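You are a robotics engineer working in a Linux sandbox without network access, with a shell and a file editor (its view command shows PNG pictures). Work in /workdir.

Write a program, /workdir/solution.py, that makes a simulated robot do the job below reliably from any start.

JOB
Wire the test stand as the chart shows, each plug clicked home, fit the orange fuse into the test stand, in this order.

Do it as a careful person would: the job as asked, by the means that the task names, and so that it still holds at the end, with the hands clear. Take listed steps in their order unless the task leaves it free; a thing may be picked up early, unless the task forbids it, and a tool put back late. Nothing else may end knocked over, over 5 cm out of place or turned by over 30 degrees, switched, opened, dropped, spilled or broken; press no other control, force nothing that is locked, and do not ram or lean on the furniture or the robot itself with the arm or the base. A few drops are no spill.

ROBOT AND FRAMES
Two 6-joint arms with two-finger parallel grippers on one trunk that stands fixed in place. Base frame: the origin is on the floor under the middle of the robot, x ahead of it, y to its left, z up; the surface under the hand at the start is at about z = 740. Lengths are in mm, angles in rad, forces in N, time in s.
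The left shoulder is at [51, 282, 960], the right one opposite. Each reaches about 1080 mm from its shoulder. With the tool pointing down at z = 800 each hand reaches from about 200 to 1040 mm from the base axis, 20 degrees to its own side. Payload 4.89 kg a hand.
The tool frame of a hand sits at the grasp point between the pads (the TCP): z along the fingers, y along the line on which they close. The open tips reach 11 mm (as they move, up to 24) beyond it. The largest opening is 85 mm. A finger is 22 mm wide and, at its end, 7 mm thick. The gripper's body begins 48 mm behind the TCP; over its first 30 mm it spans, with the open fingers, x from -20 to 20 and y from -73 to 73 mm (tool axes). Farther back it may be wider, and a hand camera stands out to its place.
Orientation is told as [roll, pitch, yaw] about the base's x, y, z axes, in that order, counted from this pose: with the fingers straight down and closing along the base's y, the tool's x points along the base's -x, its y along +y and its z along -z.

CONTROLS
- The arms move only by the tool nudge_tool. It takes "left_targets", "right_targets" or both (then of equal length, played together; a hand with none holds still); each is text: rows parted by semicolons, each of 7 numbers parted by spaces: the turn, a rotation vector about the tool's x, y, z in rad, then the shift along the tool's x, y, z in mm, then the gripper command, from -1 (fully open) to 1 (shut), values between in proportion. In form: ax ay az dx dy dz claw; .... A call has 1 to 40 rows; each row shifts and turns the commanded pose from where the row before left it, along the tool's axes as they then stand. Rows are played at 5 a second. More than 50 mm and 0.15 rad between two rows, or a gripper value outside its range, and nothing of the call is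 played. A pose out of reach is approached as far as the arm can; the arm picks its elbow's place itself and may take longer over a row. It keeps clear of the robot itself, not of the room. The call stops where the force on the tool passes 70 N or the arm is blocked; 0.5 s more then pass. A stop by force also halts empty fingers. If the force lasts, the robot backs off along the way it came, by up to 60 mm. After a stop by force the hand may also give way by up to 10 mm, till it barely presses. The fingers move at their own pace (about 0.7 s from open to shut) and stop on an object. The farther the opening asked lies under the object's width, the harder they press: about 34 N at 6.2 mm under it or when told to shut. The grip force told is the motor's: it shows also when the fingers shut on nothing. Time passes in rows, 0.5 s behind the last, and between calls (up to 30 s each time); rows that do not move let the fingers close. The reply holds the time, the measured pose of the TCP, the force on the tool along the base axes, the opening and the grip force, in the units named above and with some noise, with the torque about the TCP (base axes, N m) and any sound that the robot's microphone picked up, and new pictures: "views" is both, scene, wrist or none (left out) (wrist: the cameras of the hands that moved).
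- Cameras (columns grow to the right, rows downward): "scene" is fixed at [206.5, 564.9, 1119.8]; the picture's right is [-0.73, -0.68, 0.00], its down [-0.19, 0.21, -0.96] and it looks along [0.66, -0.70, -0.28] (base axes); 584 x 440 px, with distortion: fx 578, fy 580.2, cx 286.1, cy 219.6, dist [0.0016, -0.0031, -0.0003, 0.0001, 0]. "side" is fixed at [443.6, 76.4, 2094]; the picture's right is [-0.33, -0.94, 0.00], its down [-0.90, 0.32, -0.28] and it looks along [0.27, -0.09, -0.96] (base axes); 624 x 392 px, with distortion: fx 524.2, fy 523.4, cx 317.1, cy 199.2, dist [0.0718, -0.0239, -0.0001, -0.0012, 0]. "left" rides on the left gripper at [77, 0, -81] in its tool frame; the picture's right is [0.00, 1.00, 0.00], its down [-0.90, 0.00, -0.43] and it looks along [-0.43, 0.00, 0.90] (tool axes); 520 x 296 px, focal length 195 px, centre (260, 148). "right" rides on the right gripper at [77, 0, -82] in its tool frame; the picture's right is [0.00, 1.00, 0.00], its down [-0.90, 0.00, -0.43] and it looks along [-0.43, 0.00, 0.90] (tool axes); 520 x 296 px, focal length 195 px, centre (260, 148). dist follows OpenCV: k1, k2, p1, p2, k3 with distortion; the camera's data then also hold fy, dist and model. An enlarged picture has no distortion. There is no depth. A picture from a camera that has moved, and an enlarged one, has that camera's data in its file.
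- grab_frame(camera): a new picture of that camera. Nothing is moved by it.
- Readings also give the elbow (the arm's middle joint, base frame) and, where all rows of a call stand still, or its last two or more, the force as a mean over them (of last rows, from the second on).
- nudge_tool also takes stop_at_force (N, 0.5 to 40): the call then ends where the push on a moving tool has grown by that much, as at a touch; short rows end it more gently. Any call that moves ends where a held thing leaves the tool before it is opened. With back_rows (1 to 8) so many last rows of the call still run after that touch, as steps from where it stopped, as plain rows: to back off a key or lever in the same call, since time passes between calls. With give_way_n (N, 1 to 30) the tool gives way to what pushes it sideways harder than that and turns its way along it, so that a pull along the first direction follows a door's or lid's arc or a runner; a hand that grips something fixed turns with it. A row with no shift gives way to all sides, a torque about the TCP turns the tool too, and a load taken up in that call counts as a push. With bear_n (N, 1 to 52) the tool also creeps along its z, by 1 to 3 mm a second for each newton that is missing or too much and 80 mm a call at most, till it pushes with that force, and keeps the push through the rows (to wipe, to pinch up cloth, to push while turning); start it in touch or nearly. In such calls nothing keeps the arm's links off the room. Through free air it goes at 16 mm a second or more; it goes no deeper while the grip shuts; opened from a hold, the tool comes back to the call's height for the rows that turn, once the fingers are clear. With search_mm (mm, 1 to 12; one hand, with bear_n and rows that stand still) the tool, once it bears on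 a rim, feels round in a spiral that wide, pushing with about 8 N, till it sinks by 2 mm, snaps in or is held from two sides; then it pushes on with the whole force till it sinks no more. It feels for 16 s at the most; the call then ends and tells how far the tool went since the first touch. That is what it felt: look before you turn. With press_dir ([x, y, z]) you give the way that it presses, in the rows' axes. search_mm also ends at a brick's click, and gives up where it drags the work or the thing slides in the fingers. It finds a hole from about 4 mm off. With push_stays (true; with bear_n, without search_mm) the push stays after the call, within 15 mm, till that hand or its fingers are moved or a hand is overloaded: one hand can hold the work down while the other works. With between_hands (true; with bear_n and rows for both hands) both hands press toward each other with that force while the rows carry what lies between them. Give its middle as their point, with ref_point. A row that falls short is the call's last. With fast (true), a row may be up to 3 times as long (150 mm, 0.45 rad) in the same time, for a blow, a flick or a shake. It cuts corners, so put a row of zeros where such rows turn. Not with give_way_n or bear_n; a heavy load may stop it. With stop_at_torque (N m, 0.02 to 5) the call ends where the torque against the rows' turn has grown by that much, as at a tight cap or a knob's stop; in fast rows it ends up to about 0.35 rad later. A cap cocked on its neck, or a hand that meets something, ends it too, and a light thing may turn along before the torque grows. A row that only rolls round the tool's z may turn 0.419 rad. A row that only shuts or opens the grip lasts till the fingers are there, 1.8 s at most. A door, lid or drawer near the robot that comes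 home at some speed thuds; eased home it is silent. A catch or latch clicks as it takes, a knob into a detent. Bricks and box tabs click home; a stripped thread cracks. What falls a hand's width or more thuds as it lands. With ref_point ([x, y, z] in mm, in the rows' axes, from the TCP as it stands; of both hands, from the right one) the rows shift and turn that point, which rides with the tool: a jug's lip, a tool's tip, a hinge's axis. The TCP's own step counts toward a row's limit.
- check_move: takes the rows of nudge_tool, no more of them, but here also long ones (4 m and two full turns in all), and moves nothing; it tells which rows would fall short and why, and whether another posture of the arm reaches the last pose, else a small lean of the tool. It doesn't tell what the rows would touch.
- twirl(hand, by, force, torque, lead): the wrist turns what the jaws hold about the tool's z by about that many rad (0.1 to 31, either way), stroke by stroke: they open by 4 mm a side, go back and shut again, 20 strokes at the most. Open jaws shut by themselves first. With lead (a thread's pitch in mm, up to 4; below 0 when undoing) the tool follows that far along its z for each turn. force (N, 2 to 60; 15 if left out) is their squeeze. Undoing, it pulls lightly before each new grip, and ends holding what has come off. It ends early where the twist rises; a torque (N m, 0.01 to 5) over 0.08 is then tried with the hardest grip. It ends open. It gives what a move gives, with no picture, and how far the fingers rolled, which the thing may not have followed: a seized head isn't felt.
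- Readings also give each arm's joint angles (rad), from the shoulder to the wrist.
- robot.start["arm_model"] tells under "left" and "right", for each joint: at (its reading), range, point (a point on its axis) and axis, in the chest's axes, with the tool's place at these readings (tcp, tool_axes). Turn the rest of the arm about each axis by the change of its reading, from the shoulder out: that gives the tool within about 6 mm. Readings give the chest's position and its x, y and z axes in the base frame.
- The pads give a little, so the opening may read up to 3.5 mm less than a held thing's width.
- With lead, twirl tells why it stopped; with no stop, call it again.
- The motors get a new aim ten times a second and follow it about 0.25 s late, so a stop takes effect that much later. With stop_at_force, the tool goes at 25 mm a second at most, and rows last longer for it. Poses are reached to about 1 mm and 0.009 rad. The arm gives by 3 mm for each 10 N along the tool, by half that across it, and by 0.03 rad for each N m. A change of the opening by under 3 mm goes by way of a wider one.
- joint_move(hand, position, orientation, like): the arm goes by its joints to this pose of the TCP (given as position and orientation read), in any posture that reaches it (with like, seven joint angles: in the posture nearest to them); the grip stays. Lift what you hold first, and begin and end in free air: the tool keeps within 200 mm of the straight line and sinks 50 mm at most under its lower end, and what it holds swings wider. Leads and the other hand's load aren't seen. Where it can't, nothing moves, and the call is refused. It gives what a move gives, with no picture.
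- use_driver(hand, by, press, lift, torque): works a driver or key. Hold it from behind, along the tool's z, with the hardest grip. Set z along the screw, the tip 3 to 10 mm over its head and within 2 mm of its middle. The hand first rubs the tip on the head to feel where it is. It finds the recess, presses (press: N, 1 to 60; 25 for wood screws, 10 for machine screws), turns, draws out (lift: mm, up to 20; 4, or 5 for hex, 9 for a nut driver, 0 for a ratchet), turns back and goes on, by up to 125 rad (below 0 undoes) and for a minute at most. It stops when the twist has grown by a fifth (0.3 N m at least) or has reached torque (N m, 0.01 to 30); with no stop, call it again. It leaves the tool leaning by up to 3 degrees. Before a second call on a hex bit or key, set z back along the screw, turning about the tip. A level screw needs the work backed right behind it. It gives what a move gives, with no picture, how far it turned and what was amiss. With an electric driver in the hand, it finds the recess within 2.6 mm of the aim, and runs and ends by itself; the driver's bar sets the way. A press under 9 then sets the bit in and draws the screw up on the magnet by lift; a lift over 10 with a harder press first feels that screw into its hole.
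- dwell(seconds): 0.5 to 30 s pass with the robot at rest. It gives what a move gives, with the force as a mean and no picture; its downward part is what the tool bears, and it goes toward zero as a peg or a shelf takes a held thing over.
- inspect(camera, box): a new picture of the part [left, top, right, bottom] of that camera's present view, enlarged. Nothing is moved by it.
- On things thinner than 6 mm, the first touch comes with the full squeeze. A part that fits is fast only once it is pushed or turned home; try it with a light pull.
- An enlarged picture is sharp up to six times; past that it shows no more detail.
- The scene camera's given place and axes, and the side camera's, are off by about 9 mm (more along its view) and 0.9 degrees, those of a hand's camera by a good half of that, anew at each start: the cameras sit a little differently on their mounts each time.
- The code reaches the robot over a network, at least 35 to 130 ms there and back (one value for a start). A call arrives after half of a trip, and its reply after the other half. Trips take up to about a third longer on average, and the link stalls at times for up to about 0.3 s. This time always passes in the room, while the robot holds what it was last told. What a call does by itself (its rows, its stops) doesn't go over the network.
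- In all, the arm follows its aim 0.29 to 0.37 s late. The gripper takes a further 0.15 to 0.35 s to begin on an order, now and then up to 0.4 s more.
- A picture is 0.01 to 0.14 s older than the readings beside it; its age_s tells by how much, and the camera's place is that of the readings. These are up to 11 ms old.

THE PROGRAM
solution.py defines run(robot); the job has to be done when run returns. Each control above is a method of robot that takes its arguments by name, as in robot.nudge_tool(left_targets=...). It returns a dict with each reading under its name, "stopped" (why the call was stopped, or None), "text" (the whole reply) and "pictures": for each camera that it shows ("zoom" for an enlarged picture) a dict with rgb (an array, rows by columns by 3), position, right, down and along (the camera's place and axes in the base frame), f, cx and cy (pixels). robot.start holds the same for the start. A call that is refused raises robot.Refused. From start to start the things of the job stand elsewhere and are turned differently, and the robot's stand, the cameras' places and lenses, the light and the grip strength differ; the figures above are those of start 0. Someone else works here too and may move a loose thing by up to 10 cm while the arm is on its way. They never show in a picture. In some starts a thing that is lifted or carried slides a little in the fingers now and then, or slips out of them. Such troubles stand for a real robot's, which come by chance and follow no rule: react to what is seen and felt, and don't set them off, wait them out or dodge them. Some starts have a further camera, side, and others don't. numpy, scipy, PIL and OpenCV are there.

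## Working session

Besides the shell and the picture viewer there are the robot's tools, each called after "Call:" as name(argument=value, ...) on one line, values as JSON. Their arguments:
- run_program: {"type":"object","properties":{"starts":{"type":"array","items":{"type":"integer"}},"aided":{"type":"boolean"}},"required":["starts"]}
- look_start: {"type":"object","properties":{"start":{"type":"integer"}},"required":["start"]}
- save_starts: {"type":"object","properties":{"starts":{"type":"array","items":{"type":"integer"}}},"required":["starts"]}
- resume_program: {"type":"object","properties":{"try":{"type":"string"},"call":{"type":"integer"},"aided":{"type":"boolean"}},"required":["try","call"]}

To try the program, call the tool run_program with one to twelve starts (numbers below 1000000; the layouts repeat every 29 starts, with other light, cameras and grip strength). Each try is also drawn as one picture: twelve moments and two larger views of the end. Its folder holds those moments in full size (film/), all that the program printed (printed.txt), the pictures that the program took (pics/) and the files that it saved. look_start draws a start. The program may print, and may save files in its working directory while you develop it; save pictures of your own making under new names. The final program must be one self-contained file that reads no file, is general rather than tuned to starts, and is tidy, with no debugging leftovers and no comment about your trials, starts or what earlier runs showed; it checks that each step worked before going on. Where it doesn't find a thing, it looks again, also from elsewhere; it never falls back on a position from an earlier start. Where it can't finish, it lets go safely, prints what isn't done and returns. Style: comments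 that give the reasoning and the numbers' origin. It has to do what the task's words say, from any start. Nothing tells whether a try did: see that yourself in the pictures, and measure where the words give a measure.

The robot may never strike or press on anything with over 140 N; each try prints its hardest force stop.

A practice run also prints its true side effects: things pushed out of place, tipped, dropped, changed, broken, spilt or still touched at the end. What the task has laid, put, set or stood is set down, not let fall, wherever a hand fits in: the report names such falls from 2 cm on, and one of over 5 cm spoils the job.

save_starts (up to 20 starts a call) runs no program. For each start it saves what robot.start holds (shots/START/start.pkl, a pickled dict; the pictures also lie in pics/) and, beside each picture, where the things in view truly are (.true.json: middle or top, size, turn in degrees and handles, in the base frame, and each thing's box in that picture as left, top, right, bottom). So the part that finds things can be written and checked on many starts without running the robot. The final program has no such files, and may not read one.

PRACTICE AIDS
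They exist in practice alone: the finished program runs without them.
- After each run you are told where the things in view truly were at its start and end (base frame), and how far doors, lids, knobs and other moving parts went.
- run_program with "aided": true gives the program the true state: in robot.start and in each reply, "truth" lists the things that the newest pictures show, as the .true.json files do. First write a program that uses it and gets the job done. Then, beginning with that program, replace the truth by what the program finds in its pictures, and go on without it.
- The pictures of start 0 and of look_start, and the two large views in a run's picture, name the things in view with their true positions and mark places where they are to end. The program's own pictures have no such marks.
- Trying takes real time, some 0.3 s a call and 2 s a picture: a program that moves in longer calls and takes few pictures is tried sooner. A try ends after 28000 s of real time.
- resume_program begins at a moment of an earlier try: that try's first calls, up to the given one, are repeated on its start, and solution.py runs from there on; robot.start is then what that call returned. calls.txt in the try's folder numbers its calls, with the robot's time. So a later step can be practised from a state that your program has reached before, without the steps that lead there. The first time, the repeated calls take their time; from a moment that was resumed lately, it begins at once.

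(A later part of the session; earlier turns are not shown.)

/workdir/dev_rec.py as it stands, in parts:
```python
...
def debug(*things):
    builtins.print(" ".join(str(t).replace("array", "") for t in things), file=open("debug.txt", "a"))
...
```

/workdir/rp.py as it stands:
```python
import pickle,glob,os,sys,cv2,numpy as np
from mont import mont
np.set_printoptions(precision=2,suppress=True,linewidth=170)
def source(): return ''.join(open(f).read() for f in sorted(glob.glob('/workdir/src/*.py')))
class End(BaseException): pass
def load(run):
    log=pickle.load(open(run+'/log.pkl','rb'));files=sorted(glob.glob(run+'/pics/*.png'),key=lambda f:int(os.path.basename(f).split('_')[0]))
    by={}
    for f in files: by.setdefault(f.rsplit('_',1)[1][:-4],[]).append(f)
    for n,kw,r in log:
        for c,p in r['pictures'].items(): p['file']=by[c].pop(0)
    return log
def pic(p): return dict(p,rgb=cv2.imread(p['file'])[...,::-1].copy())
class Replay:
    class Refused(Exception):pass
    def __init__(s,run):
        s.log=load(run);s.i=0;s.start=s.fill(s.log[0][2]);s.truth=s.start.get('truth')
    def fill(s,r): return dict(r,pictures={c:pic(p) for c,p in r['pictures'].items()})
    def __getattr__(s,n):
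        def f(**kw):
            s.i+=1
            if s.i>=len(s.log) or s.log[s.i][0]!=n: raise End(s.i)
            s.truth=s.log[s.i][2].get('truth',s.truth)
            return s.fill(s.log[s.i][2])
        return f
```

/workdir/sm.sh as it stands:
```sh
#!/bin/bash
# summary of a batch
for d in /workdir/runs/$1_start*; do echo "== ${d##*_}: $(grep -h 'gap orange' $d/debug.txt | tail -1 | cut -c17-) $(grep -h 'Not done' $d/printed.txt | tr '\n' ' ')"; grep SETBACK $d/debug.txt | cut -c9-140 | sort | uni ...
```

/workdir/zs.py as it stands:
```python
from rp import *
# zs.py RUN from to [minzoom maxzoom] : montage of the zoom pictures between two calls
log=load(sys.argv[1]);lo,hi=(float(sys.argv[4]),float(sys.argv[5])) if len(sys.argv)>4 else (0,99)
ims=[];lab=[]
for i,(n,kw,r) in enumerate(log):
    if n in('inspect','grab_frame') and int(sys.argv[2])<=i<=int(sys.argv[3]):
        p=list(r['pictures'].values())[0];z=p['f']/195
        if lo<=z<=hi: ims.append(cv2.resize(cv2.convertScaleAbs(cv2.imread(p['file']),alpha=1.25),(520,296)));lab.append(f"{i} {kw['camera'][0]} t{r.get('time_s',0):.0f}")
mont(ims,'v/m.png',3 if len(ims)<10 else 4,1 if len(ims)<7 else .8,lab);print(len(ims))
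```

Call:
run_program(starts=[29,59,32,33,34,64,36,38,39,40,42,43], aided=true)

```text
start 29: the program ran to its end; ended at 610 s after 297 calls; force stops 0; side effects: none; picture: runs/026_start29/film.png
truly, at the start (base frame, mm): red patch lead middle [750.0, -165.0, 743.0]; red patch plug middle [764.0, -57.0, 746.0], turned 158.0 degrees; red patch plug middle [802.0, -69.0, 746.0], turned -13.0 degrees; blue patch lead middle [791.0, 89.0, 743.0]; blue patch plug middle [747.0, 190.0, 746.0], turned 18.0 degrees; blue patch plug middle [786.0, 199.0, 746.0], turned -169.0 degrees; yellow patch lead middle [817.0, -361.0, 743.0]; yellow patch plug middle [765.0, -266.0, 746.0], turned 180.0 degrees; yellow patch plug middle [803.0, -253.0, 746.0], turned -171.0 degrees; test stand middle [916.0, -76.0, 790.0], turned -90.0 degrees; orange fuse middle [863.0, 244.0, 753.0], turned 174.0 degrees; fuse board middle [868.0, 284.0, 748.0], turned -87.0 degrees
truly, at the end (base frame, mm): red patch lead middle [741.0, 6.0, 762.0]; red patch plug middle [841.0, 84.0, 782.0], turned -50.0 degrees; red patch plug middle [842.0, -70.0, 782.0], turned 80.0 degrees; blue patch lead middle [738.0, -65.0, 766.0]; blue patch plug middle [844.0, -112.0, 782.0], turned -94.0 degrees; blue patch plug middle [844.0, -14.0, 782.0], turned 91.0 degrees; yellow patch lead middle [738.0, -182.0, 763.0]; yellow patch plug middle [842.0, -154.0, 782.0], turned -133.0 degrees; yellow patch plug middle [842.0, -214.0, 782.0], turned 90.0 degrees; test stand middle [916.0, -76.0, 790.0], turned -90.0 degrees
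real 808 cpu 41

start 59: the program ran to its end; ended at 731 s after 327 calls; force stops 0; side effects: none; picture: runs/026_start59/film.png
truly, at the start (base frame, mm): red patch lead middle [806.0, -51.0, 743.0]; red patch plug middle [760.0, 47.0, 746.0], turned -164.0 degrees; red patch plug middle [798.0, 59.0, 746.0], turned -161.0 degrees; blue patch lead middle [796.0, 168.0, 743.0]; blue patch plug middle [768.0, 275.0, 746.0], turned 6.0 degrees; blue patch plug middle [808.0, 278.0, 746.0], turned -177.0 degrees; yellow patch lead middle [796.0, -405.0, 743.0]; yellow patch plug middle [762.0, -301.0, 746.0], turned 166.0 degrees; yellow patch plug middle [801.0, -296.0, 746.0], turned 180.0 degrees; test stand middle [896.0, -35.0, 790.0], turned -91.0 degrees
truly, at the end (base frame, mm): red patch lead middle [744.0, 55.0, 769.0]; red patch plug middle [820.0, -27.0, 782.0], turned 92.0 degrees; red patch plug middle [823.0, 127.0, 782.0], turned -90.0 degrees; blue patch lead middle [717.0, -19.0, 765.0]; blue patch plug middle [822.0, -69.0, 782.0], turned -99.0 degrees; blue patch plug middle [824.0, 29.0, 782.0], turned 90.0 degrees; yellow patch lead middle [715.0, -137.0, 763.0]; yellow patch plug middle [819.0, -111.0, 782.0], turned 65.0 degrees; yellow patch plug middle [818.0, -171.0, 782.0], turned 94.0 degrees; test stand middle [895.0, -34.0, 790.0], turned -91.0 degrees
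real 962 cpu 46

start 32: the program ran to its end; ended at 783 s after 355 calls; force stops 0; side effects: none; picture: runs/026_start32/film.png
truly, at the start (base frame, mm): red patch lead middle [744.0, -224.0, 743.0]; red patch plug middle [736.0, -115.0, 746.0], turned -3.0 degrees; red patch plug middle [776.0, -120.0, 746.0], turned 170.0 degrees; blue patch lead middle [824.0, 53.0, 743.0]; blue patch plug middle [778.0, 153.0, 746.0], turned -166.0 degrees; blue patch plug middle [817.0, 164.0, 746.0], turned -163.0 degrees; yellow patch lead middle [811.0, -432.0, 743.0]; yellow patch plug middle [733.0, -356.0, 746.0], turned 38.0 degrees; yellow patch plug middle [766.0, -333.0, 746.0], turned -147.0 degrees; test stand middle [916.0, -163.0, 790.0], turned -91.0 degrees
truly, at the end (base frame, mm): red patch lead middle [765.0, -87.0, 764.0]; red patch plug middle [841.0, -155.0, 782.0], turned -90.0 degrees; red patch plug middle [845.0, -2.0, 781.0], turned 29.0 degrees; blue patch lead middle [742.0, -169.0, 768.0]; blue patch plug middle [845.0, -99.0, 782.0], turned -91.0 degrees; blue patch plug middle [843.0, -197.0, 782.0], turned -91.0 degrees; yellow patch lead middle [734.0, -264.0, 762.0]; yellow patch plug middle [839.0, -239.0, 782.0], turned 15.0 degrees; yellow patch plug middle [838.0, -299.0, 782.0], turned 90.0 degrees; test stand middle [915.0, -163.0, 790.0], turned -91.0 degrees
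real 1061 cpu 51

start 33: the program ran to its end; ended at 566 s after 273 calls; force stops 0; side effects: none; picture: runs/026_start33/film.png
truly, at the start (base frame, mm): red patch lead middle [729.0, -109.0, 743.0]; red patch plug middle [742.0, -1.0, 746.0], turned 158.0 degrees; red patch plug middle [780.0, -13.0, 746.0], turned -13.0 degrees; blue patch lead middle [803.0, 244.0, 743.0]; blue patch plug middle [750.0, 341.0, 746.0], turned 24.0 degrees; blue patch plug middle [788.0, 353.0, 746.0], turned -164.0 degrees; yellow patch lead middle [722.0, -307.0, 743.0]; yellow patch plug middle [748.0, -202.0, 746.0], turned 137.0 degrees; yellow patch plug middle [784.0, -218.0, 746.0], turned 147.0 degrees; test stand middle [901.0, -35.0, 790.0], turned -92.0 degrees; orange fuse middle [741.0, 50.0, 745.0], turned 96.0 degrees
truly, at the end (base frame, mm): red patch lead middle [729.0, 55.0, 762.0]; red patch plug middle [833.0, 128.0, 782.0], turned -95.0 degrees; red patch plug middle [827.0, -26.0, 782.0], turned 81.0 degrees; blue patch lead middle [795.0, -19.0, 782.0]; blue patch plug middle [831.0, 30.0, 782.0], turned 89.0 degrees; blue patch plug middle [828.0, -68.0, 782.0], turned 79.0 degrees; yellow patch lead middle [718.0, -133.0, 762.0]; yellow patch plug middle [824.0, -110.0, 782.0], turned -53.0 degrees; yellow patch plug middle [821.0, -170.0, 782.0], turned 86.0 degrees; test stand middle [901.0, -35.0, 790.0], turned -92.0 degrees
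real 731 cpu 37

start 34: the program ran to its end; ended at 623 s after 292 calls; force stops 0; side effects: none; picture: runs/026_start34/film.png
truly, at the start (base frame, mm): red patch lead middle [696.0, -30.0, 743.0]; red patch plug middle [720.0, 77.0, 746.0], turned 153.0 degrees; red patch plug middle [756.0, 61.0, 746.0], turned -18.0 degrees; blue patch lead middle [730.0, 246.0, 743.0]; blue patch plug middle [776.0, 346.0, 746.0], turned -30.0 degrees; blue patch plug middle [809.0, 323.0, 746.0], turned 143.0 degrees; yellow patch lead middle [781.0, -284.0, 743.0]; yellow patch plug middle [747.0, -181.0, 746.0], turned 165.0 degrees; yellow patch plug middle [786.0, -176.0, 746.0], turned 180.0 degrees; test stand middle [904.0, 8.0, 790.0], turned -95.0 degrees
truly, at the end (base frame, mm): red patch lead middle [737.0, 108.0, 762.0]; red patch plug middle [844.0, 174.0, 782.0], turned 68.0 degrees; red patch plug middle [831.0, 21.0, 782.0], turned 43.0 degrees; blue patch lead middle [728.0, 36.0, 767.0]; blue patch plug middle [829.0, -21.0, 782.0], turned -99.0 degrees; blue patch plug middle [838.0, 76.0, 782.0], turned 87.0 degrees; yellow patch lead middle [717.0, -81.0, 762.0]; yellow patch plug middle [823.0, -63.0, 782.0], turned 38.0 degrees; yellow patch plug middle [818.0, -123.0, 782.0], turned 83.0 degrees; test stand middle [904.0, 8.0, 790.0], turned -95.0 degrees
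real 825 cpu 40

start 64: the program ran to its end; ended at 707 s after 327 calls; force stops 0; side effects: none; picture: runs/026_start64/film.png
truly, at the start (base frame, mm): red patch lead middle [817.0, -199.0, 743.0]; red patch plug middle [755.0, -110.0, 746.0], turned -155.0 degrees; red patch plug middle [791.0, -93.0, 746.0], turned 26.0 degrees; blue patch lead middle [762.0, 146.0, 743.0]; blue patch plug middle [763.0, 257.0, 746.0], turned -5.0 degrees; blue patch plug middle [802.0, 250.0, 746.0], turned 167.0 degrees; yellow patch lead middle [817.0, -403.0, 743.0]; yellow patch plug middle [757.0, -312.0, 746.0], turned 25.0 degrees; yellow patch plug middle [795.0, -297.0, 746.0], turned -160.0 degrees; test stand middle [921.0, -77.0, 790.0], turned -90.0 degrees; orange fuse middle [859.0, 195.0, 745.0], turned 143.0 degrees
truly, at the end (base frame, mm): red patch lead middle [761.0, 10.0, 765.0]; red patch plug middle [847.0, -71.0, 782.0], turned 88.0 degrees; red patch plug middle [847.0, 83.0, 782.0], turned 92.0 degrees; blue patch lead middle [743.0, -64.0, 765.0]; blue patch plug middle [849.0, -113.0, 782.0], turned -99.0 degrees; blue patch plug middle [849.0, -15.0, 782.0], turned 93.0 degrees; yellow patch lead middle [743.0, -181.0, 763.0]; yellow patch plug middle [847.0, -155.0, 782.0], turned -73.0 degrees; yellow patch plug middle [847.0, -215.0, 782.0], turned 89.0 degrees; test stand middle [921.0, -77.0, 790.0], turned -90.0 degrees
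real 936 cpu 47

start 36: the program ran to its end; ended at 690 s after 334 calls; force stops 0; side effects: none; picture: runs/026_start36/film.png
truly, at the start (base frame, mm): red patch lead middle [688.0, -206.0, 743.0]; red patch plug middle [736.0, -108.0, 746.0], turned 139.0 degrees; red patch plug middle [768.0, -132.0, 746.0], turned -32.0 degrees; blue patch lead middle [732.0, 17.0, 743.0]; blue patch plug middle [755.0, 125.0, 746.0], turned -17.0 degrees; blue patch plug middle [792.0, 110.0, 746.0], turned 156.0 degrees; yellow patch lead middle [800.0, -461.0, 743.0]; yellow patch plug middle [732.0, -376.0, 746.0], turned -174.0 degrees; yellow patch plug middle [767.0, -357.0, 746.0], turned -160.0 degrees; test stand middle [898.0, -146.0, 790.0], turned -88.0 degrees; orange fuse middle [915.0, 131.0, 753.0], turned -114.0 degrees
truly, at the end (base frame, mm): red patch lead middle [721.0, -69.0, 762.0]; red patch plug middle [818.0, 12.0, 782.0], turned -43.0 degrees; red patch plug middle [824.0, -142.0, 782.0], turned 82.0 degrees; blue patch lead middle [720.0, -140.0, 767.0]; blue patch plug middle [827.0, -184.0, 782.0], turned -100.0 degrees; blue patch plug middle [824.0, -86.0, 782.0], turned 93.0 degrees; yellow patch lead middle [723.0, -257.0, 763.0]; yellow patch plug middle [827.0, -226.0, 782.0], turned 13.0 degrees; yellow patch plug middle [829.0, -286.0, 782.0], turned 96.0 degrees; test stand middle [898.0, -146.0, 790.0], turned -88.0 degrees
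real 885 cpu 51

start 38: the program ran to its end; ended at 688 s after 322 calls; force stops 0; side effects: none; picture: runs/026_start38/film.png
truly, at the start (base frame, mm): red patch lead middle [779.0, -125.0, 743.0]; red patch plug middle [717.0, -36.0, 746.0], turned 25.0 degrees; red patch plug middle [754.0, -20.0, 746.0], turned -156.0 degrees; blue patch lead middle [819.0, 186.0, 744.0]; blue patch plug middle [746.0, 270.0, 746.0], turned 32.0 degrees; blue patch plug middle [780.0, 290.0, 747.0], turned -132.0 degrees; yellow patch lead middle [757.0, -417.0, 743.0]; yellow patch plug middle [748.0, -308.0, 746.0], turned 151.0 degrees; yellow patch plug middle [788.0, -313.0, 746.0], turned 166.0 degrees; test stand middle [907.0, -93.0, 790.0], turned -92.0 degrees; orange fuse middle [709.0, 289.0, 745.0], turned 80.0 degrees
truly, at the end (base frame, mm): red patch lead middle [733.0, 1.0, 762.0]; red patch plug middle [836.0, 74.0, 782.0], turned 11.0 degrees; red patch plug middle [831.0, -80.0, 782.0], turned 86.0 degrees; blue patch lead middle [740.0, -58.0, 762.0]; blue patch plug middle [832.0, -122.0, 782.0], turned 88.0 degrees; blue patch plug middle [835.0, -24.0, 782.0], turned -93.0 degrees; yellow patch lead middle [723.0, -188.0, 763.0]; yellow patch plug middle [828.0, -164.0, 782.0], turned 107.0 degrees; yellow patch plug middle [826.0, -224.0, 782.0], turned 87.0 degrees; test stand middle [905.0, -89.0, 790.0], turned -92.0 degrees
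real 947 cpu 45

start 39: the program ran to its end; ended at 958 s after 454 calls; force stops 0; side effects: none; picture: runs/026_start39/film.png
truly, at the start (base frame, mm): red patch lead middle [781.0, -51.0, 743.0]; red patch plug middle [734.0, 46.0, 746.0], turned -169.0 degrees; red patch plug middle [772.0, 57.0, 746.0], turned 20.0 degrees; blue patch lead middle [784.0, 237.0, 743.0]; blue patch plug middle [734.0, 336.0, 746.0], turned 17.0 degrees; blue patch plug middle [773.0, 347.0, 746.0], turned -165.0 degrees; yellow patch lead middle [793.0, -340.0, 743.0]; yellow patch plug middle [747.0, -241.0, 746.0], turned 178.0 degrees; yellow patch plug middle [786.0, -232.0, 746.0], turned -175.0 degrees; test stand middle [907.0, -77.0, 790.0], turned -86.0 degrees; orange fuse middle [765.0, 177.0, 747.0], turned -116.0 degrees
truly, at the end (base frame, mm): red patch lead middle [731.0, 2.0, 771.0]; red patch plug middle [833.0, -76.0, 782.0], turned -83.0 degrees; red patch plug middle [821.0, 77.0, 782.0], turned 95.0 degrees; blue patch lead middle [801.0, -63.0, 780.0]; blue patch plug middle [830.0, -20.0, 782.0], turned 94.0 degrees; blue patch plug middle [838.0, -118.0, 782.0], turned 79.0 degrees; yellow patch lead middle [737.0, -195.0, 762.0]; yellow patch plug middle [839.0, -160.0, 782.0], turned -73.0 degrees; yellow patch plug middle [844.0, -220.0, 782.0], turned 90.0 degrees; test stand middle [907.0, -77.0, 790.0], turned -86.0 degrees
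real 1266 cpu 85

start 40: the program ran to its end; ended at 692 s after 322 calls; force stops 0; side effects: none; picture: runs/026_start40/film.png
truly, at the start (base frame, mm): red patch lead middle [755.0, -61.0, 743.0]; red patch plug middle [713.0, 39.0, 746.0], turned 26.0 degrees; red patch plug middle [753.0, 47.0, 746.0], turned 180.0 degrees; blue patch lead middle [802.0, 75.0, 743.0]; blue patch plug middle [721.0, 150.0, 746.0], turned -148.0 degrees; blue patch plug middle [753.0, 175.0, 746.0], turned -143.0 degrees; yellow patch lead middle [817.0, -397.0, 743.0]; yellow patch plug middle [762.0, -303.0, 746.0], turned 178.0 degrees; yellow patch plug middle [800.0, -290.0, 746.0], turned -168.0 degrees; test stand middle [916.0, -86.0, 790.0], turned -92.0 degrees
truly, at the end (base frame, mm): red patch lead middle [745.0, -9.0, 768.0]; red patch plug middle [847.0, 76.0, 782.0], turned -92.0 degrees; red patch plug middle [841.0, -77.0, 782.0], turned 78.0 degrees; blue patch lead middle [737.0, -65.0, 776.0]; blue patch plug middle [842.0, -120.0, 782.0], turned 98.0 degrees; blue patch plug middle [846.0, -22.0, 782.0], turned 88.0 degrees; yellow patch lead middle [734.0, -185.0, 762.0]; yellow patch plug middle [839.0, -162.0, 782.0], turned 78.0 degrees; yellow patch plug middle [837.0, -222.0, 782.0], turned 85.0 degrees; test stand middle [916.0, -86.0, 790.0], turned -92.0 degrees
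real 895 cpu 47

start 42: the program ran to its end; ended at 868 s after 413 calls; force stops 0; side effects: none; picture: runs/026_start42/film.png
truly, at the start (base frame, mm): red patch lead middle [729.0, -229.0, 743.0]; red patch plug middle [740.0, -121.0, 746.0], turned 158.0 degrees; red patch plug middle [778.0, -132.0, 746.0], turned -11.0 degrees; blue patch lead middle [758.0, 141.0, 743.0]; blue patch plug middle [728.0, 247.0, 746.0], turned 11.0 degrees; blue patch plug middle [768.0, 251.0, 746.0], turned -177.0 degrees; yellow patch lead middle [704.0, -386.0, 743.0]; yellow patch plug middle [715.0, -278.0, 746.0], turned 146.0 degrees; yellow patch plug middle [754.0, -289.0, 746.0], turned 157.0 degrees; test stand middle [885.0, -106.0, 790.0], turned -89.0 degrees; orange fuse middle [676.0, 241.0, 745.0], turned 135.0 degrees
truly, at the end (base frame, mm): red patch lead middle [709.0, -28.0, 762.0]; red patch plug middle [808.0, 52.0, 782.0], turned 84.0 degrees; red patch plug middle [811.0, -101.0, 782.0], turned 88.0 degrees; blue patch lead middle [707.0, -96.0, 768.0]; blue patch plug middle [814.0, -143.0, 782.0], turned 94.0 degrees; blue patch plug middle [812.0, -45.0, 782.0], turned 92.0 degrees; yellow patch lead middle [715.0, -203.0, 769.0]; yellow patch plug middle [813.0, -185.0, 782.0], turned -89.0 degrees; yellow patch plug middle [814.0, -245.0, 782.0], turned -87.0 degrees; test stand middle [885.0, -106.0, 790.0], turned -89.0 degrees
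real 1152 cpu 59

start 43: the program ran to its end; ended at 549 s after 273 calls; force stops 0; side effects: none; picture: runs/026_start43/film.png
truly, at the start (base frame, mm): red patch lead middle [717.0, -145.0, 743.0]; red patch plug middle [727.0, -36.0, 746.0], turned 160.0 degrees; red patch plug middle [766.0, -47.0, 746.0], turned -11.0 degrees; blue patch lead middle [779.0, 210.0, 743.0]; blue patch plug middle [774.0, 321.0, 746.0], turned -2.0 degrees; blue patch plug middle [813.0, 316.0, 746.0], turned 170.0 degrees; yellow patch lead middle [757.0, -364.0, 743.0]; yellow patch plug middle [729.0, -259.0, 746.0], turned 166.0 degrees; yellow patch plug middle [769.0, -256.0, 746.0], turned 176.0 degrees; test stand middle [908.0, -96.0, 790.0], turned -93.0 degrees; orange fuse middle [632.0, 290.0, 745.0], turned -73.0 degrees
truly, at the end (base frame, mm): red patch lead middle [738.0, -4.0, 762.0]; red patch plug middle [843.0, 68.0, 782.0], turned -88.0 degrees; red patch plug middle [833.0, -86.0, 782.0], turned 82.0 degrees; blue patch lead middle [730.0, -73.0, 762.0]; blue patch plug middle [838.0, -30.0, 782.0], turned -92.0 degrees; blue patch plug middle [833.0, -128.0, 782.0], turned -49.0 degrees; yellow patch lead middle [723.0, -191.0, 762.0]; yellow patch plug middle [829.0, -170.0, 782.0], turned -91.0 degrees; yellow patch plug middle [825.0, -230.0, 782.0], turned 87.0 degrees; test stand middle [908.0, -96.0, 790.0], turned -93.0 degrees
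real 713 cpu 36
```

```bash
cd /workdir; ./sm.sh 026; cat > st.sh <<'EOF'
#!/bin/bash
# st.sh RUN : the steps of a run, short
grep "STEP\|options\|bend\|aside\|SETBACK\|rake" /workdir/runs/$1/debug.txt | sed 's/[][()]//g; s/  */ /g; s/, -\?0\. \?, -\?0\. \?//g' | cut -c1-120
EOF
chmod +x st.sh; ./st.sh 026_start39; echo; ./st.sh 026_start42
```

```text
== start29: [-0.47  0.33  0.  ] 1.0 [ 0.1 -0.9  0.9] 
== start32: [-0.27 -0.07  0.  ] 1.0 [0.  0.2 0.9] 
      1 the blue lead caught on something
== start33: [-0.44 -0.95 -0.  ] 0.99 [0.9 1.3 0.1] 
== start34: [-0.2 -0.4  0. ] 1.0 [0.6 1.2 0.8] 
== start36: [0.14 0.69 0.  ] 0.73 [0.7 0.2 0.4] 
      1 the orange fuse is no longer where it was seen
== start38: [-0.13  0.75  0.  ] 0.99 [-0.9 -1.6  0.1] 
      1 the blue lead caught on something
== start39: [-0.11  0.05  0.  ] 1.0 [-0.5  0.6  0.5] 
      1 the fingers met something beside the red plug
      1 the orange fuse has moved
      1 the red plug had to be drawn off the stand first
== start40: [-0.23 -0.22  0.  ] 1.0 [-1.2  0.4 -0.4] 
      1 the orange fuse is no longer where it was seen
== start42: [-0.11  0.41  0.  ] 0.99 [-0.4 -1.7  0.6] 
      5 the yellow plug is no longer where it was seen
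      1 the yellow plug was not seen clearly
== start43: [ 0.44 -0.42  0.  ] 1.0 [-0.7  0.6 -0.6] 
== start59: [-0.14  0.31  0.  ] 1.0 [-1.9  0.7  1. ] 
== start64: [-0.3  -0.18  0.  ] 1.0 [0.4 1.6 0.9] 
STEP 28 clear_fuse
aside left 3.1 180. 42. 0. 9.41 -0. 21.01 42 -129.6, 495. , 4.8, 180. , 1.6, 0. 
SETBACK the orange fuse has moved
STEP 48 clear_fuse
aside left 2.7 -22.5 -0. 0. 0.05 0.12 21.68 49 -129.6, 495. , 4.8, 180. , 1.6, 0. 
STEP 76 plug_in red
bend -54.64179330970943 False False
options 'POWER', -63.7, 141.4, 6.5, 105.7, 'OUT', -103.3, 134.4, 6.5, 105.7
rake 0. 20. 0. 16.06 0. 22.5 False -1.0518919167089962
raked False 0.4 0.4 -0.3
SETBACK the red plug had to be drawn off the stand first
STEP 94 plug_in red
options 'POWER', -105.4, 126.5, 6.5, 125.7, 'OUT', -125.2, 130. , 6.5, 105.7
aside right -13.1 0. 15. 0. -12.99 0. 20.64 19 -155.6, 0.4, 6.5, 0.
SETBACK the fingers met something beside the red plug
STEP 127 plug_in red
options 'POWER', -105.3, 126.6, 6.5, 125.7, 'OUT', -124.2, 129. , 6.5, 105.7
aside left -12.1 180. 42. 0. 18.84 -0. 21.78 26 -77.4, 193.6, 6.5, 80.
STEP 164 plug_in red
options 'POWER', -78.7, 190.7, 6.5, 75.7, 'OUT', -90.7, 151.5, 6.5, 95.7
aside left -1.8 0. -0. 0. 0. 0. 18.62 26 -154.5, 169.4, 6.5, 0.
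STEP 202 plug_in red
options 'POWER', -117.3, 157.6, 6.5, -24.4, 'OUT', -156.3, 171.6, 6.5, -4.4
aside left 3.1 180. -0. 0. 5. -0. 18.62 26 -76.2, 208.5, 6.5, 0.
STEP 240 plug_in red
options 'POWER', -36. , 196.4, 6.5, -24.5, 'OUT', -75.1, 209.4, 6.5, -4.5
STEP 266 plug_in red
options 'OUT', -50.2, 185.5, 6.5, 35.7
STEP 291 plug_in blue
bend 235.09198250992446 False False
options 'SIGNAL', -41.9, 431.6, 6.5, 105.7, 'SERVO', -81.6, 423.6, 6.5, 105.7
STEP 320 plug_in blue
options 'SERVO', -120.5, 236.7, 6.5, 105.7
STEP 345 plug_in yellow
bend -349.34980737850833 False False
options 'MOTOR', -111.2, -153.9, 6.5, 95.7, 'IN', -72.6, -146.8, 6.5, 95.7
STEP 376 plug_in yellow
options 'IN', -40.6, -127.3, 6.5, 5.6
STEP 417 fit_fuse

STEP 28 clear_fuse
aside left 6.0 180. -0. 0. -0. -0. 19.68 42 -129.9, 495. , 4.8, 180. , 1.6, 0. 
STEP 56 plug_in red
bend -203.61294098755127 False False
options 'OUT', -84.6, -11.1, 6.5, 68.9, 'POWER', -45.9, -22.8, 6.5, 68.9
STEP 87 plug_in red
options 'POWER', -23.1, 21.3, 6.5, 9.1
STEP 113 plug_in blue
bend 154.81835822317382 False True
aside left 4.6 0. -0. 0. 0. 0. 18.62 19 -64.9, 67.2, 6.5, 0.
STEP 139 plug_in blue
options 'SIGNAL', -61.2, 62. , 6.5, -11., 'SERVO', -142.7, 276.4, 6.5, 69.
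STEP 165 plug_in blue
options 'SERVO', -138.7, 221.9, 6.5, 89.
STEP 192 plug_in yellow
options 'MOTOR', -140.1, 61.9, 6.5, 89.
SETBACK the yellow plug is no longer where it was seen
STEP 204 plug_in yellow
bend -145.63722275898635 False False
options 'IN', -44.1, -154.8, 6.5, -0.9, 'MOTOR', -139.7, 56.7, 6.5, 79.1
STEP 232 plug_in yellow
options 'MOTOR', -139.3, 52.2, 6.5, 39.
SETBACK the yellow plug is no longer where it was seen
STEP 242 plug_in yellow
options 'MOTOR', -140.2, 57. , 6.5, 79.
SETBACK the yellow plug was not seen clearly
STEP 261 plug_in yellow
options 'MOTOR', -140.2, 56.9, 6.5, 79.1
SETBACK the yellow plug is no longer where it was seen
STEP 281 plug_in yellow
options 'MOTOR', -140.2, 56.8, 6.5, 79.1
SETBACK the yellow plug is no longer where it was seen
STEP 292 plug_in yellow
options 'MOTOR', -140.4, 57.2, 6.5, 79.
SETBACK the yellow plug is no longer where it was seen
STEP 334 plug_in yellow
options 'MOTOR', -97.5, -353.2, 6.5, -81.
STEP 375 fit_fuse
```

```bash
cd /workdir && python3 zs.py runs/026_start42 56 262 1.6 1.75; cp v/m.png v/m1.png; ./st.sh 026_start32 | sed -n 7,22p; ./st.sh 026_start38 | sed -n 7,22p
```

```text
15
STEP 108 plug_in blue
bend 129.94843685046806 False True
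aside left 4.6 0. -0. 0. 0. 0. 18.62 19 -156.4, 127. , 6.5, 0.
SETBACK the blue lead caught on something
STEP 136 plug_in blue
aside left 6.0 0. -0. 0. 0. 0. 18.62 26 -129.8, 163.8, 6.5, 0.
STEP 165 plug_in blue
aside left 5.0 0. -0. 0. 0. 0. 18.62 26 -171.4, 126.6, 6.5, 0.
STEP 191 plug_in blue
options 'SIGNAL', -114.4, 82.1, 6.5, -48.7, 'SERVO', -152.6, 359.3, 6.5, 41.3
STEP 216 plug_in blue
options 'SERVO', -150.8, 203.9, 6.5, 71.1
STEP 242 plug_in yellow
bend -335.8782693147703 False False
options 'MOTOR', -116.8, -197.5, 6.5, 131.1, 'IN', -85.2, -172.9, 6.5, 131.1
STEP 274 plug_in yellow
options 'POWER', -43.8, 109.9, 6.5, 12.1
STEP 108 plug_in blue
bend 194.42175539933493 False False
options 'SIGNAL', -79.7, 374.5, 6.5, 122.1, 'SERVO', -112.9, 353.2, 6.5, 122.1
SETBACK the blue lead caught on something
STEP 132 plug_in blue
aside left 4.6 0. -0. 0. 0. 0. 18.62 19 -99.6, 206.3, 6.5, 0.
STEP 161 plug_in blue
options 'SIGNAL', -98.3, 198.3, 6.5, 22.1, 'SERVO', -18.5, 423.4, 6.5, 62.1
STEP 189 plug_in blue
options 'SERVO', -88.6, 246.8, 6.5, 71.7
STEP 216 plug_in yellow
bend -422.25261563531444 False False
options 'MOTOR', -88.4, -222.4, 6.5, 81.7, 'IN', -49.2, -226.3, 6.5, 81.7
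STEP 244 plug_in yellow
options 'IN', -39.8, -215.1, 6.5, -28.3
```

View /workdir/v/m1.png

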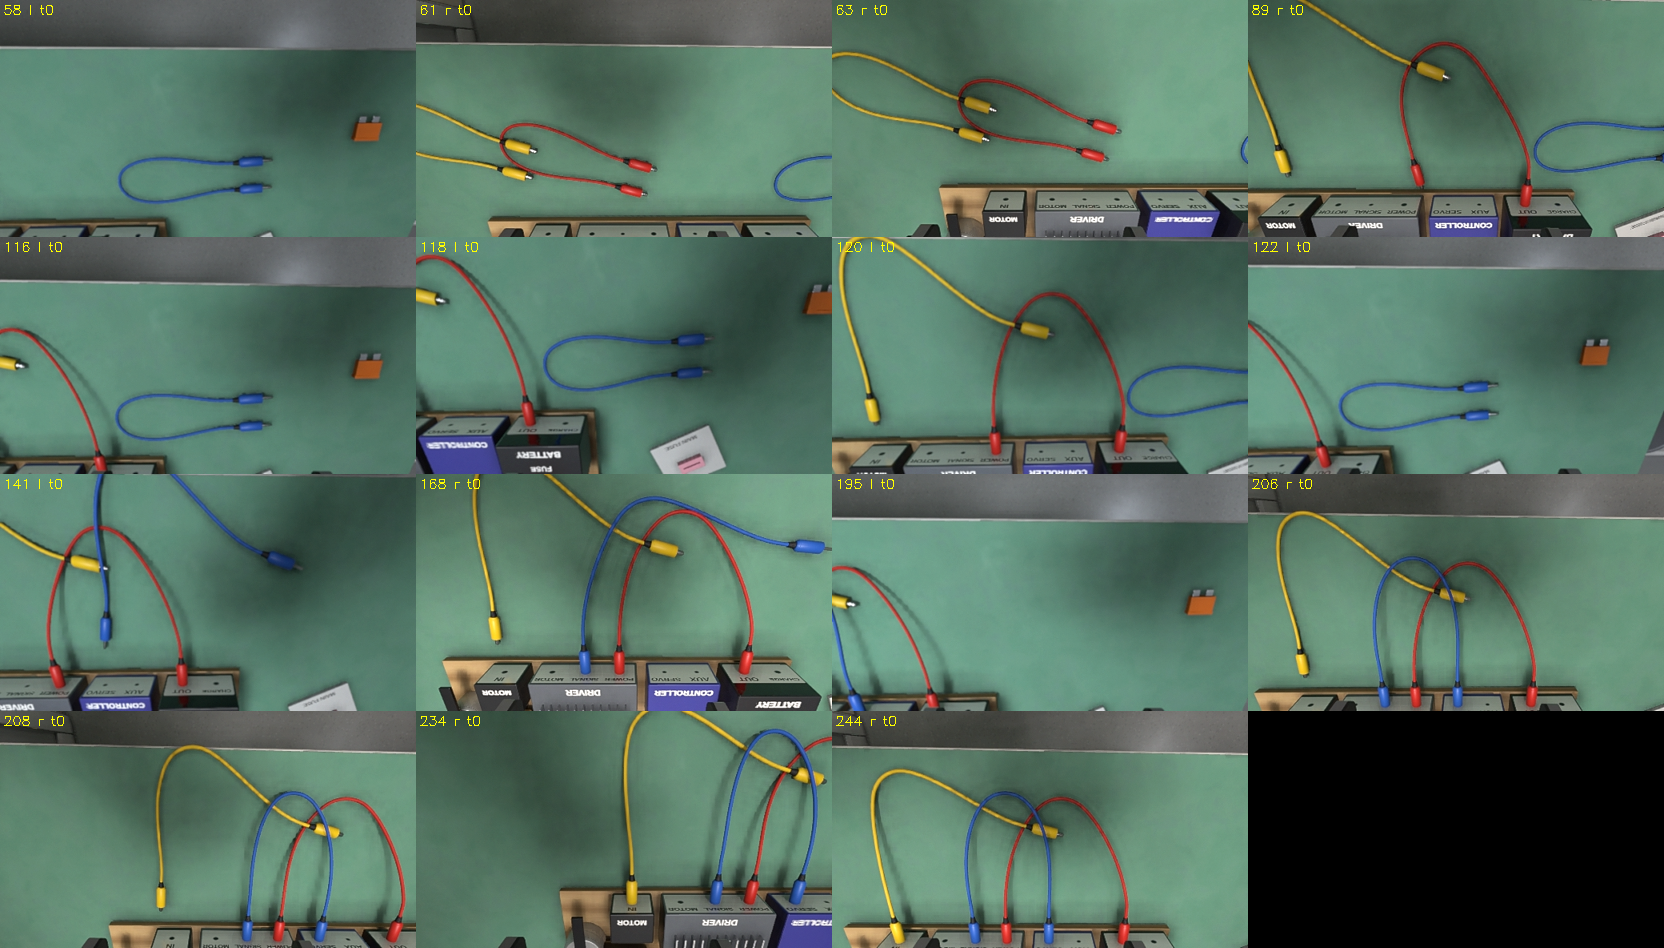

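```bash
cd /workdir && python3 zs.py runs/026_start39 76 345 1.6 1.75; grep -n "examine\|plan \|STEP" runs/026_start39/debug.txt | sed -n 5,32p | sed 's/[][()]//g; s/  */ /g' | cut -c1-110
```

```text
16
9:examine orange fuse -60. , 262.7, 9.3, 149.1, -8.1, -5.5 0.76 -0.8 0.6 2.6
10:examine orange fuse -59.8, 263. , 8.4, 149.2, 6.1, -14.2 0.75 -0.6 0.9 0.9
15:STEP 76 plug_in red
18:examine red plug -64.6, 144. , 6.5, 101.2, 0. , 0. 0.9 -0.1 -0.6 0.4
22:STEP 94 plug_in red
25:examine red plug -106.2, 129.1, 6.5, 125.1, 0. , 0. 0.79 -0.6 -1. 0.3
27:examine red plug -106.7, 129. , 6.5, 125.3, 0. , 0. 0.76 -0.7 0.4 0.3
28:examine red plug -106.8, 127.8, 6.5, 125.4, 0. , 0. 0.8 -0.7 -0.8 0.3
33:STEP 127 plug_in red
36:examine red plug -125.4, 133.1, 6.5, 110.9, 0. , -0. 0.75 0.3 -0.5 0.4
38:examine red plug -125.4, 132.7, 6.5, 110.9, 0. , -0. 0.72 0.2 0.7 0.4
39:examine red plug -125.4, 132.6, 6.5, 110.9, 0. , -0. 0.71 0.3 0.6 0.4
44:STEP 164 plug_in red
47:examine red plug -91.2, 153.7, 6.5, 102.1, 0. , 0. 0.71 -0.1 1. -0.7
49:examine red plug -91.1, 153.5, 6.5, 102.4, 0. , 0. 0.75 -0.1 -0.6 -0.6
50:examine red plug -91. , 154.9, 6.5, 101.9, 0. , 0. 0.66 -0.1 0.9 -0.6
55:STEP 202 plug_in red
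58:examine red plug -155.4, 169.6, 6.5, 0.4, -0. , -0. 0.78 -0.7 1. -0.7
60:examine red plug -155.2, 169.8, 6.5, 0.3, 0. , 0. 0.73 -0.6 -0.3 -0.6
61:examine red plug -155.2, 171.2, 6.5, 0.3, -0. , 0. 0.78 -0.7 1.1 -0.7
66:STEP 240 plug_in red
69:examine red plug -37., 195., 9., -18.5, 10.8, 0.5 0.91 -0.7 0.6 0. 
70:plan left 5.5 0. 20. 0. -8.25 0. 20.92 26
80:STEP 266 plug_in red
83:examine red plug -49.3, 185.5, 6.5, 37.4, 0. , -0. 0.87 -0.9 0.4 -0.6
84:plan left 5.6 0. 15. 0. -6.24 0. 20.64 26
93:STEP 291 plug_in blue
97:examine blue plug -41.9, 432.2, 6.5, 102.3, 0. , 0. 0.89 -0.8 0.5 0.4
```

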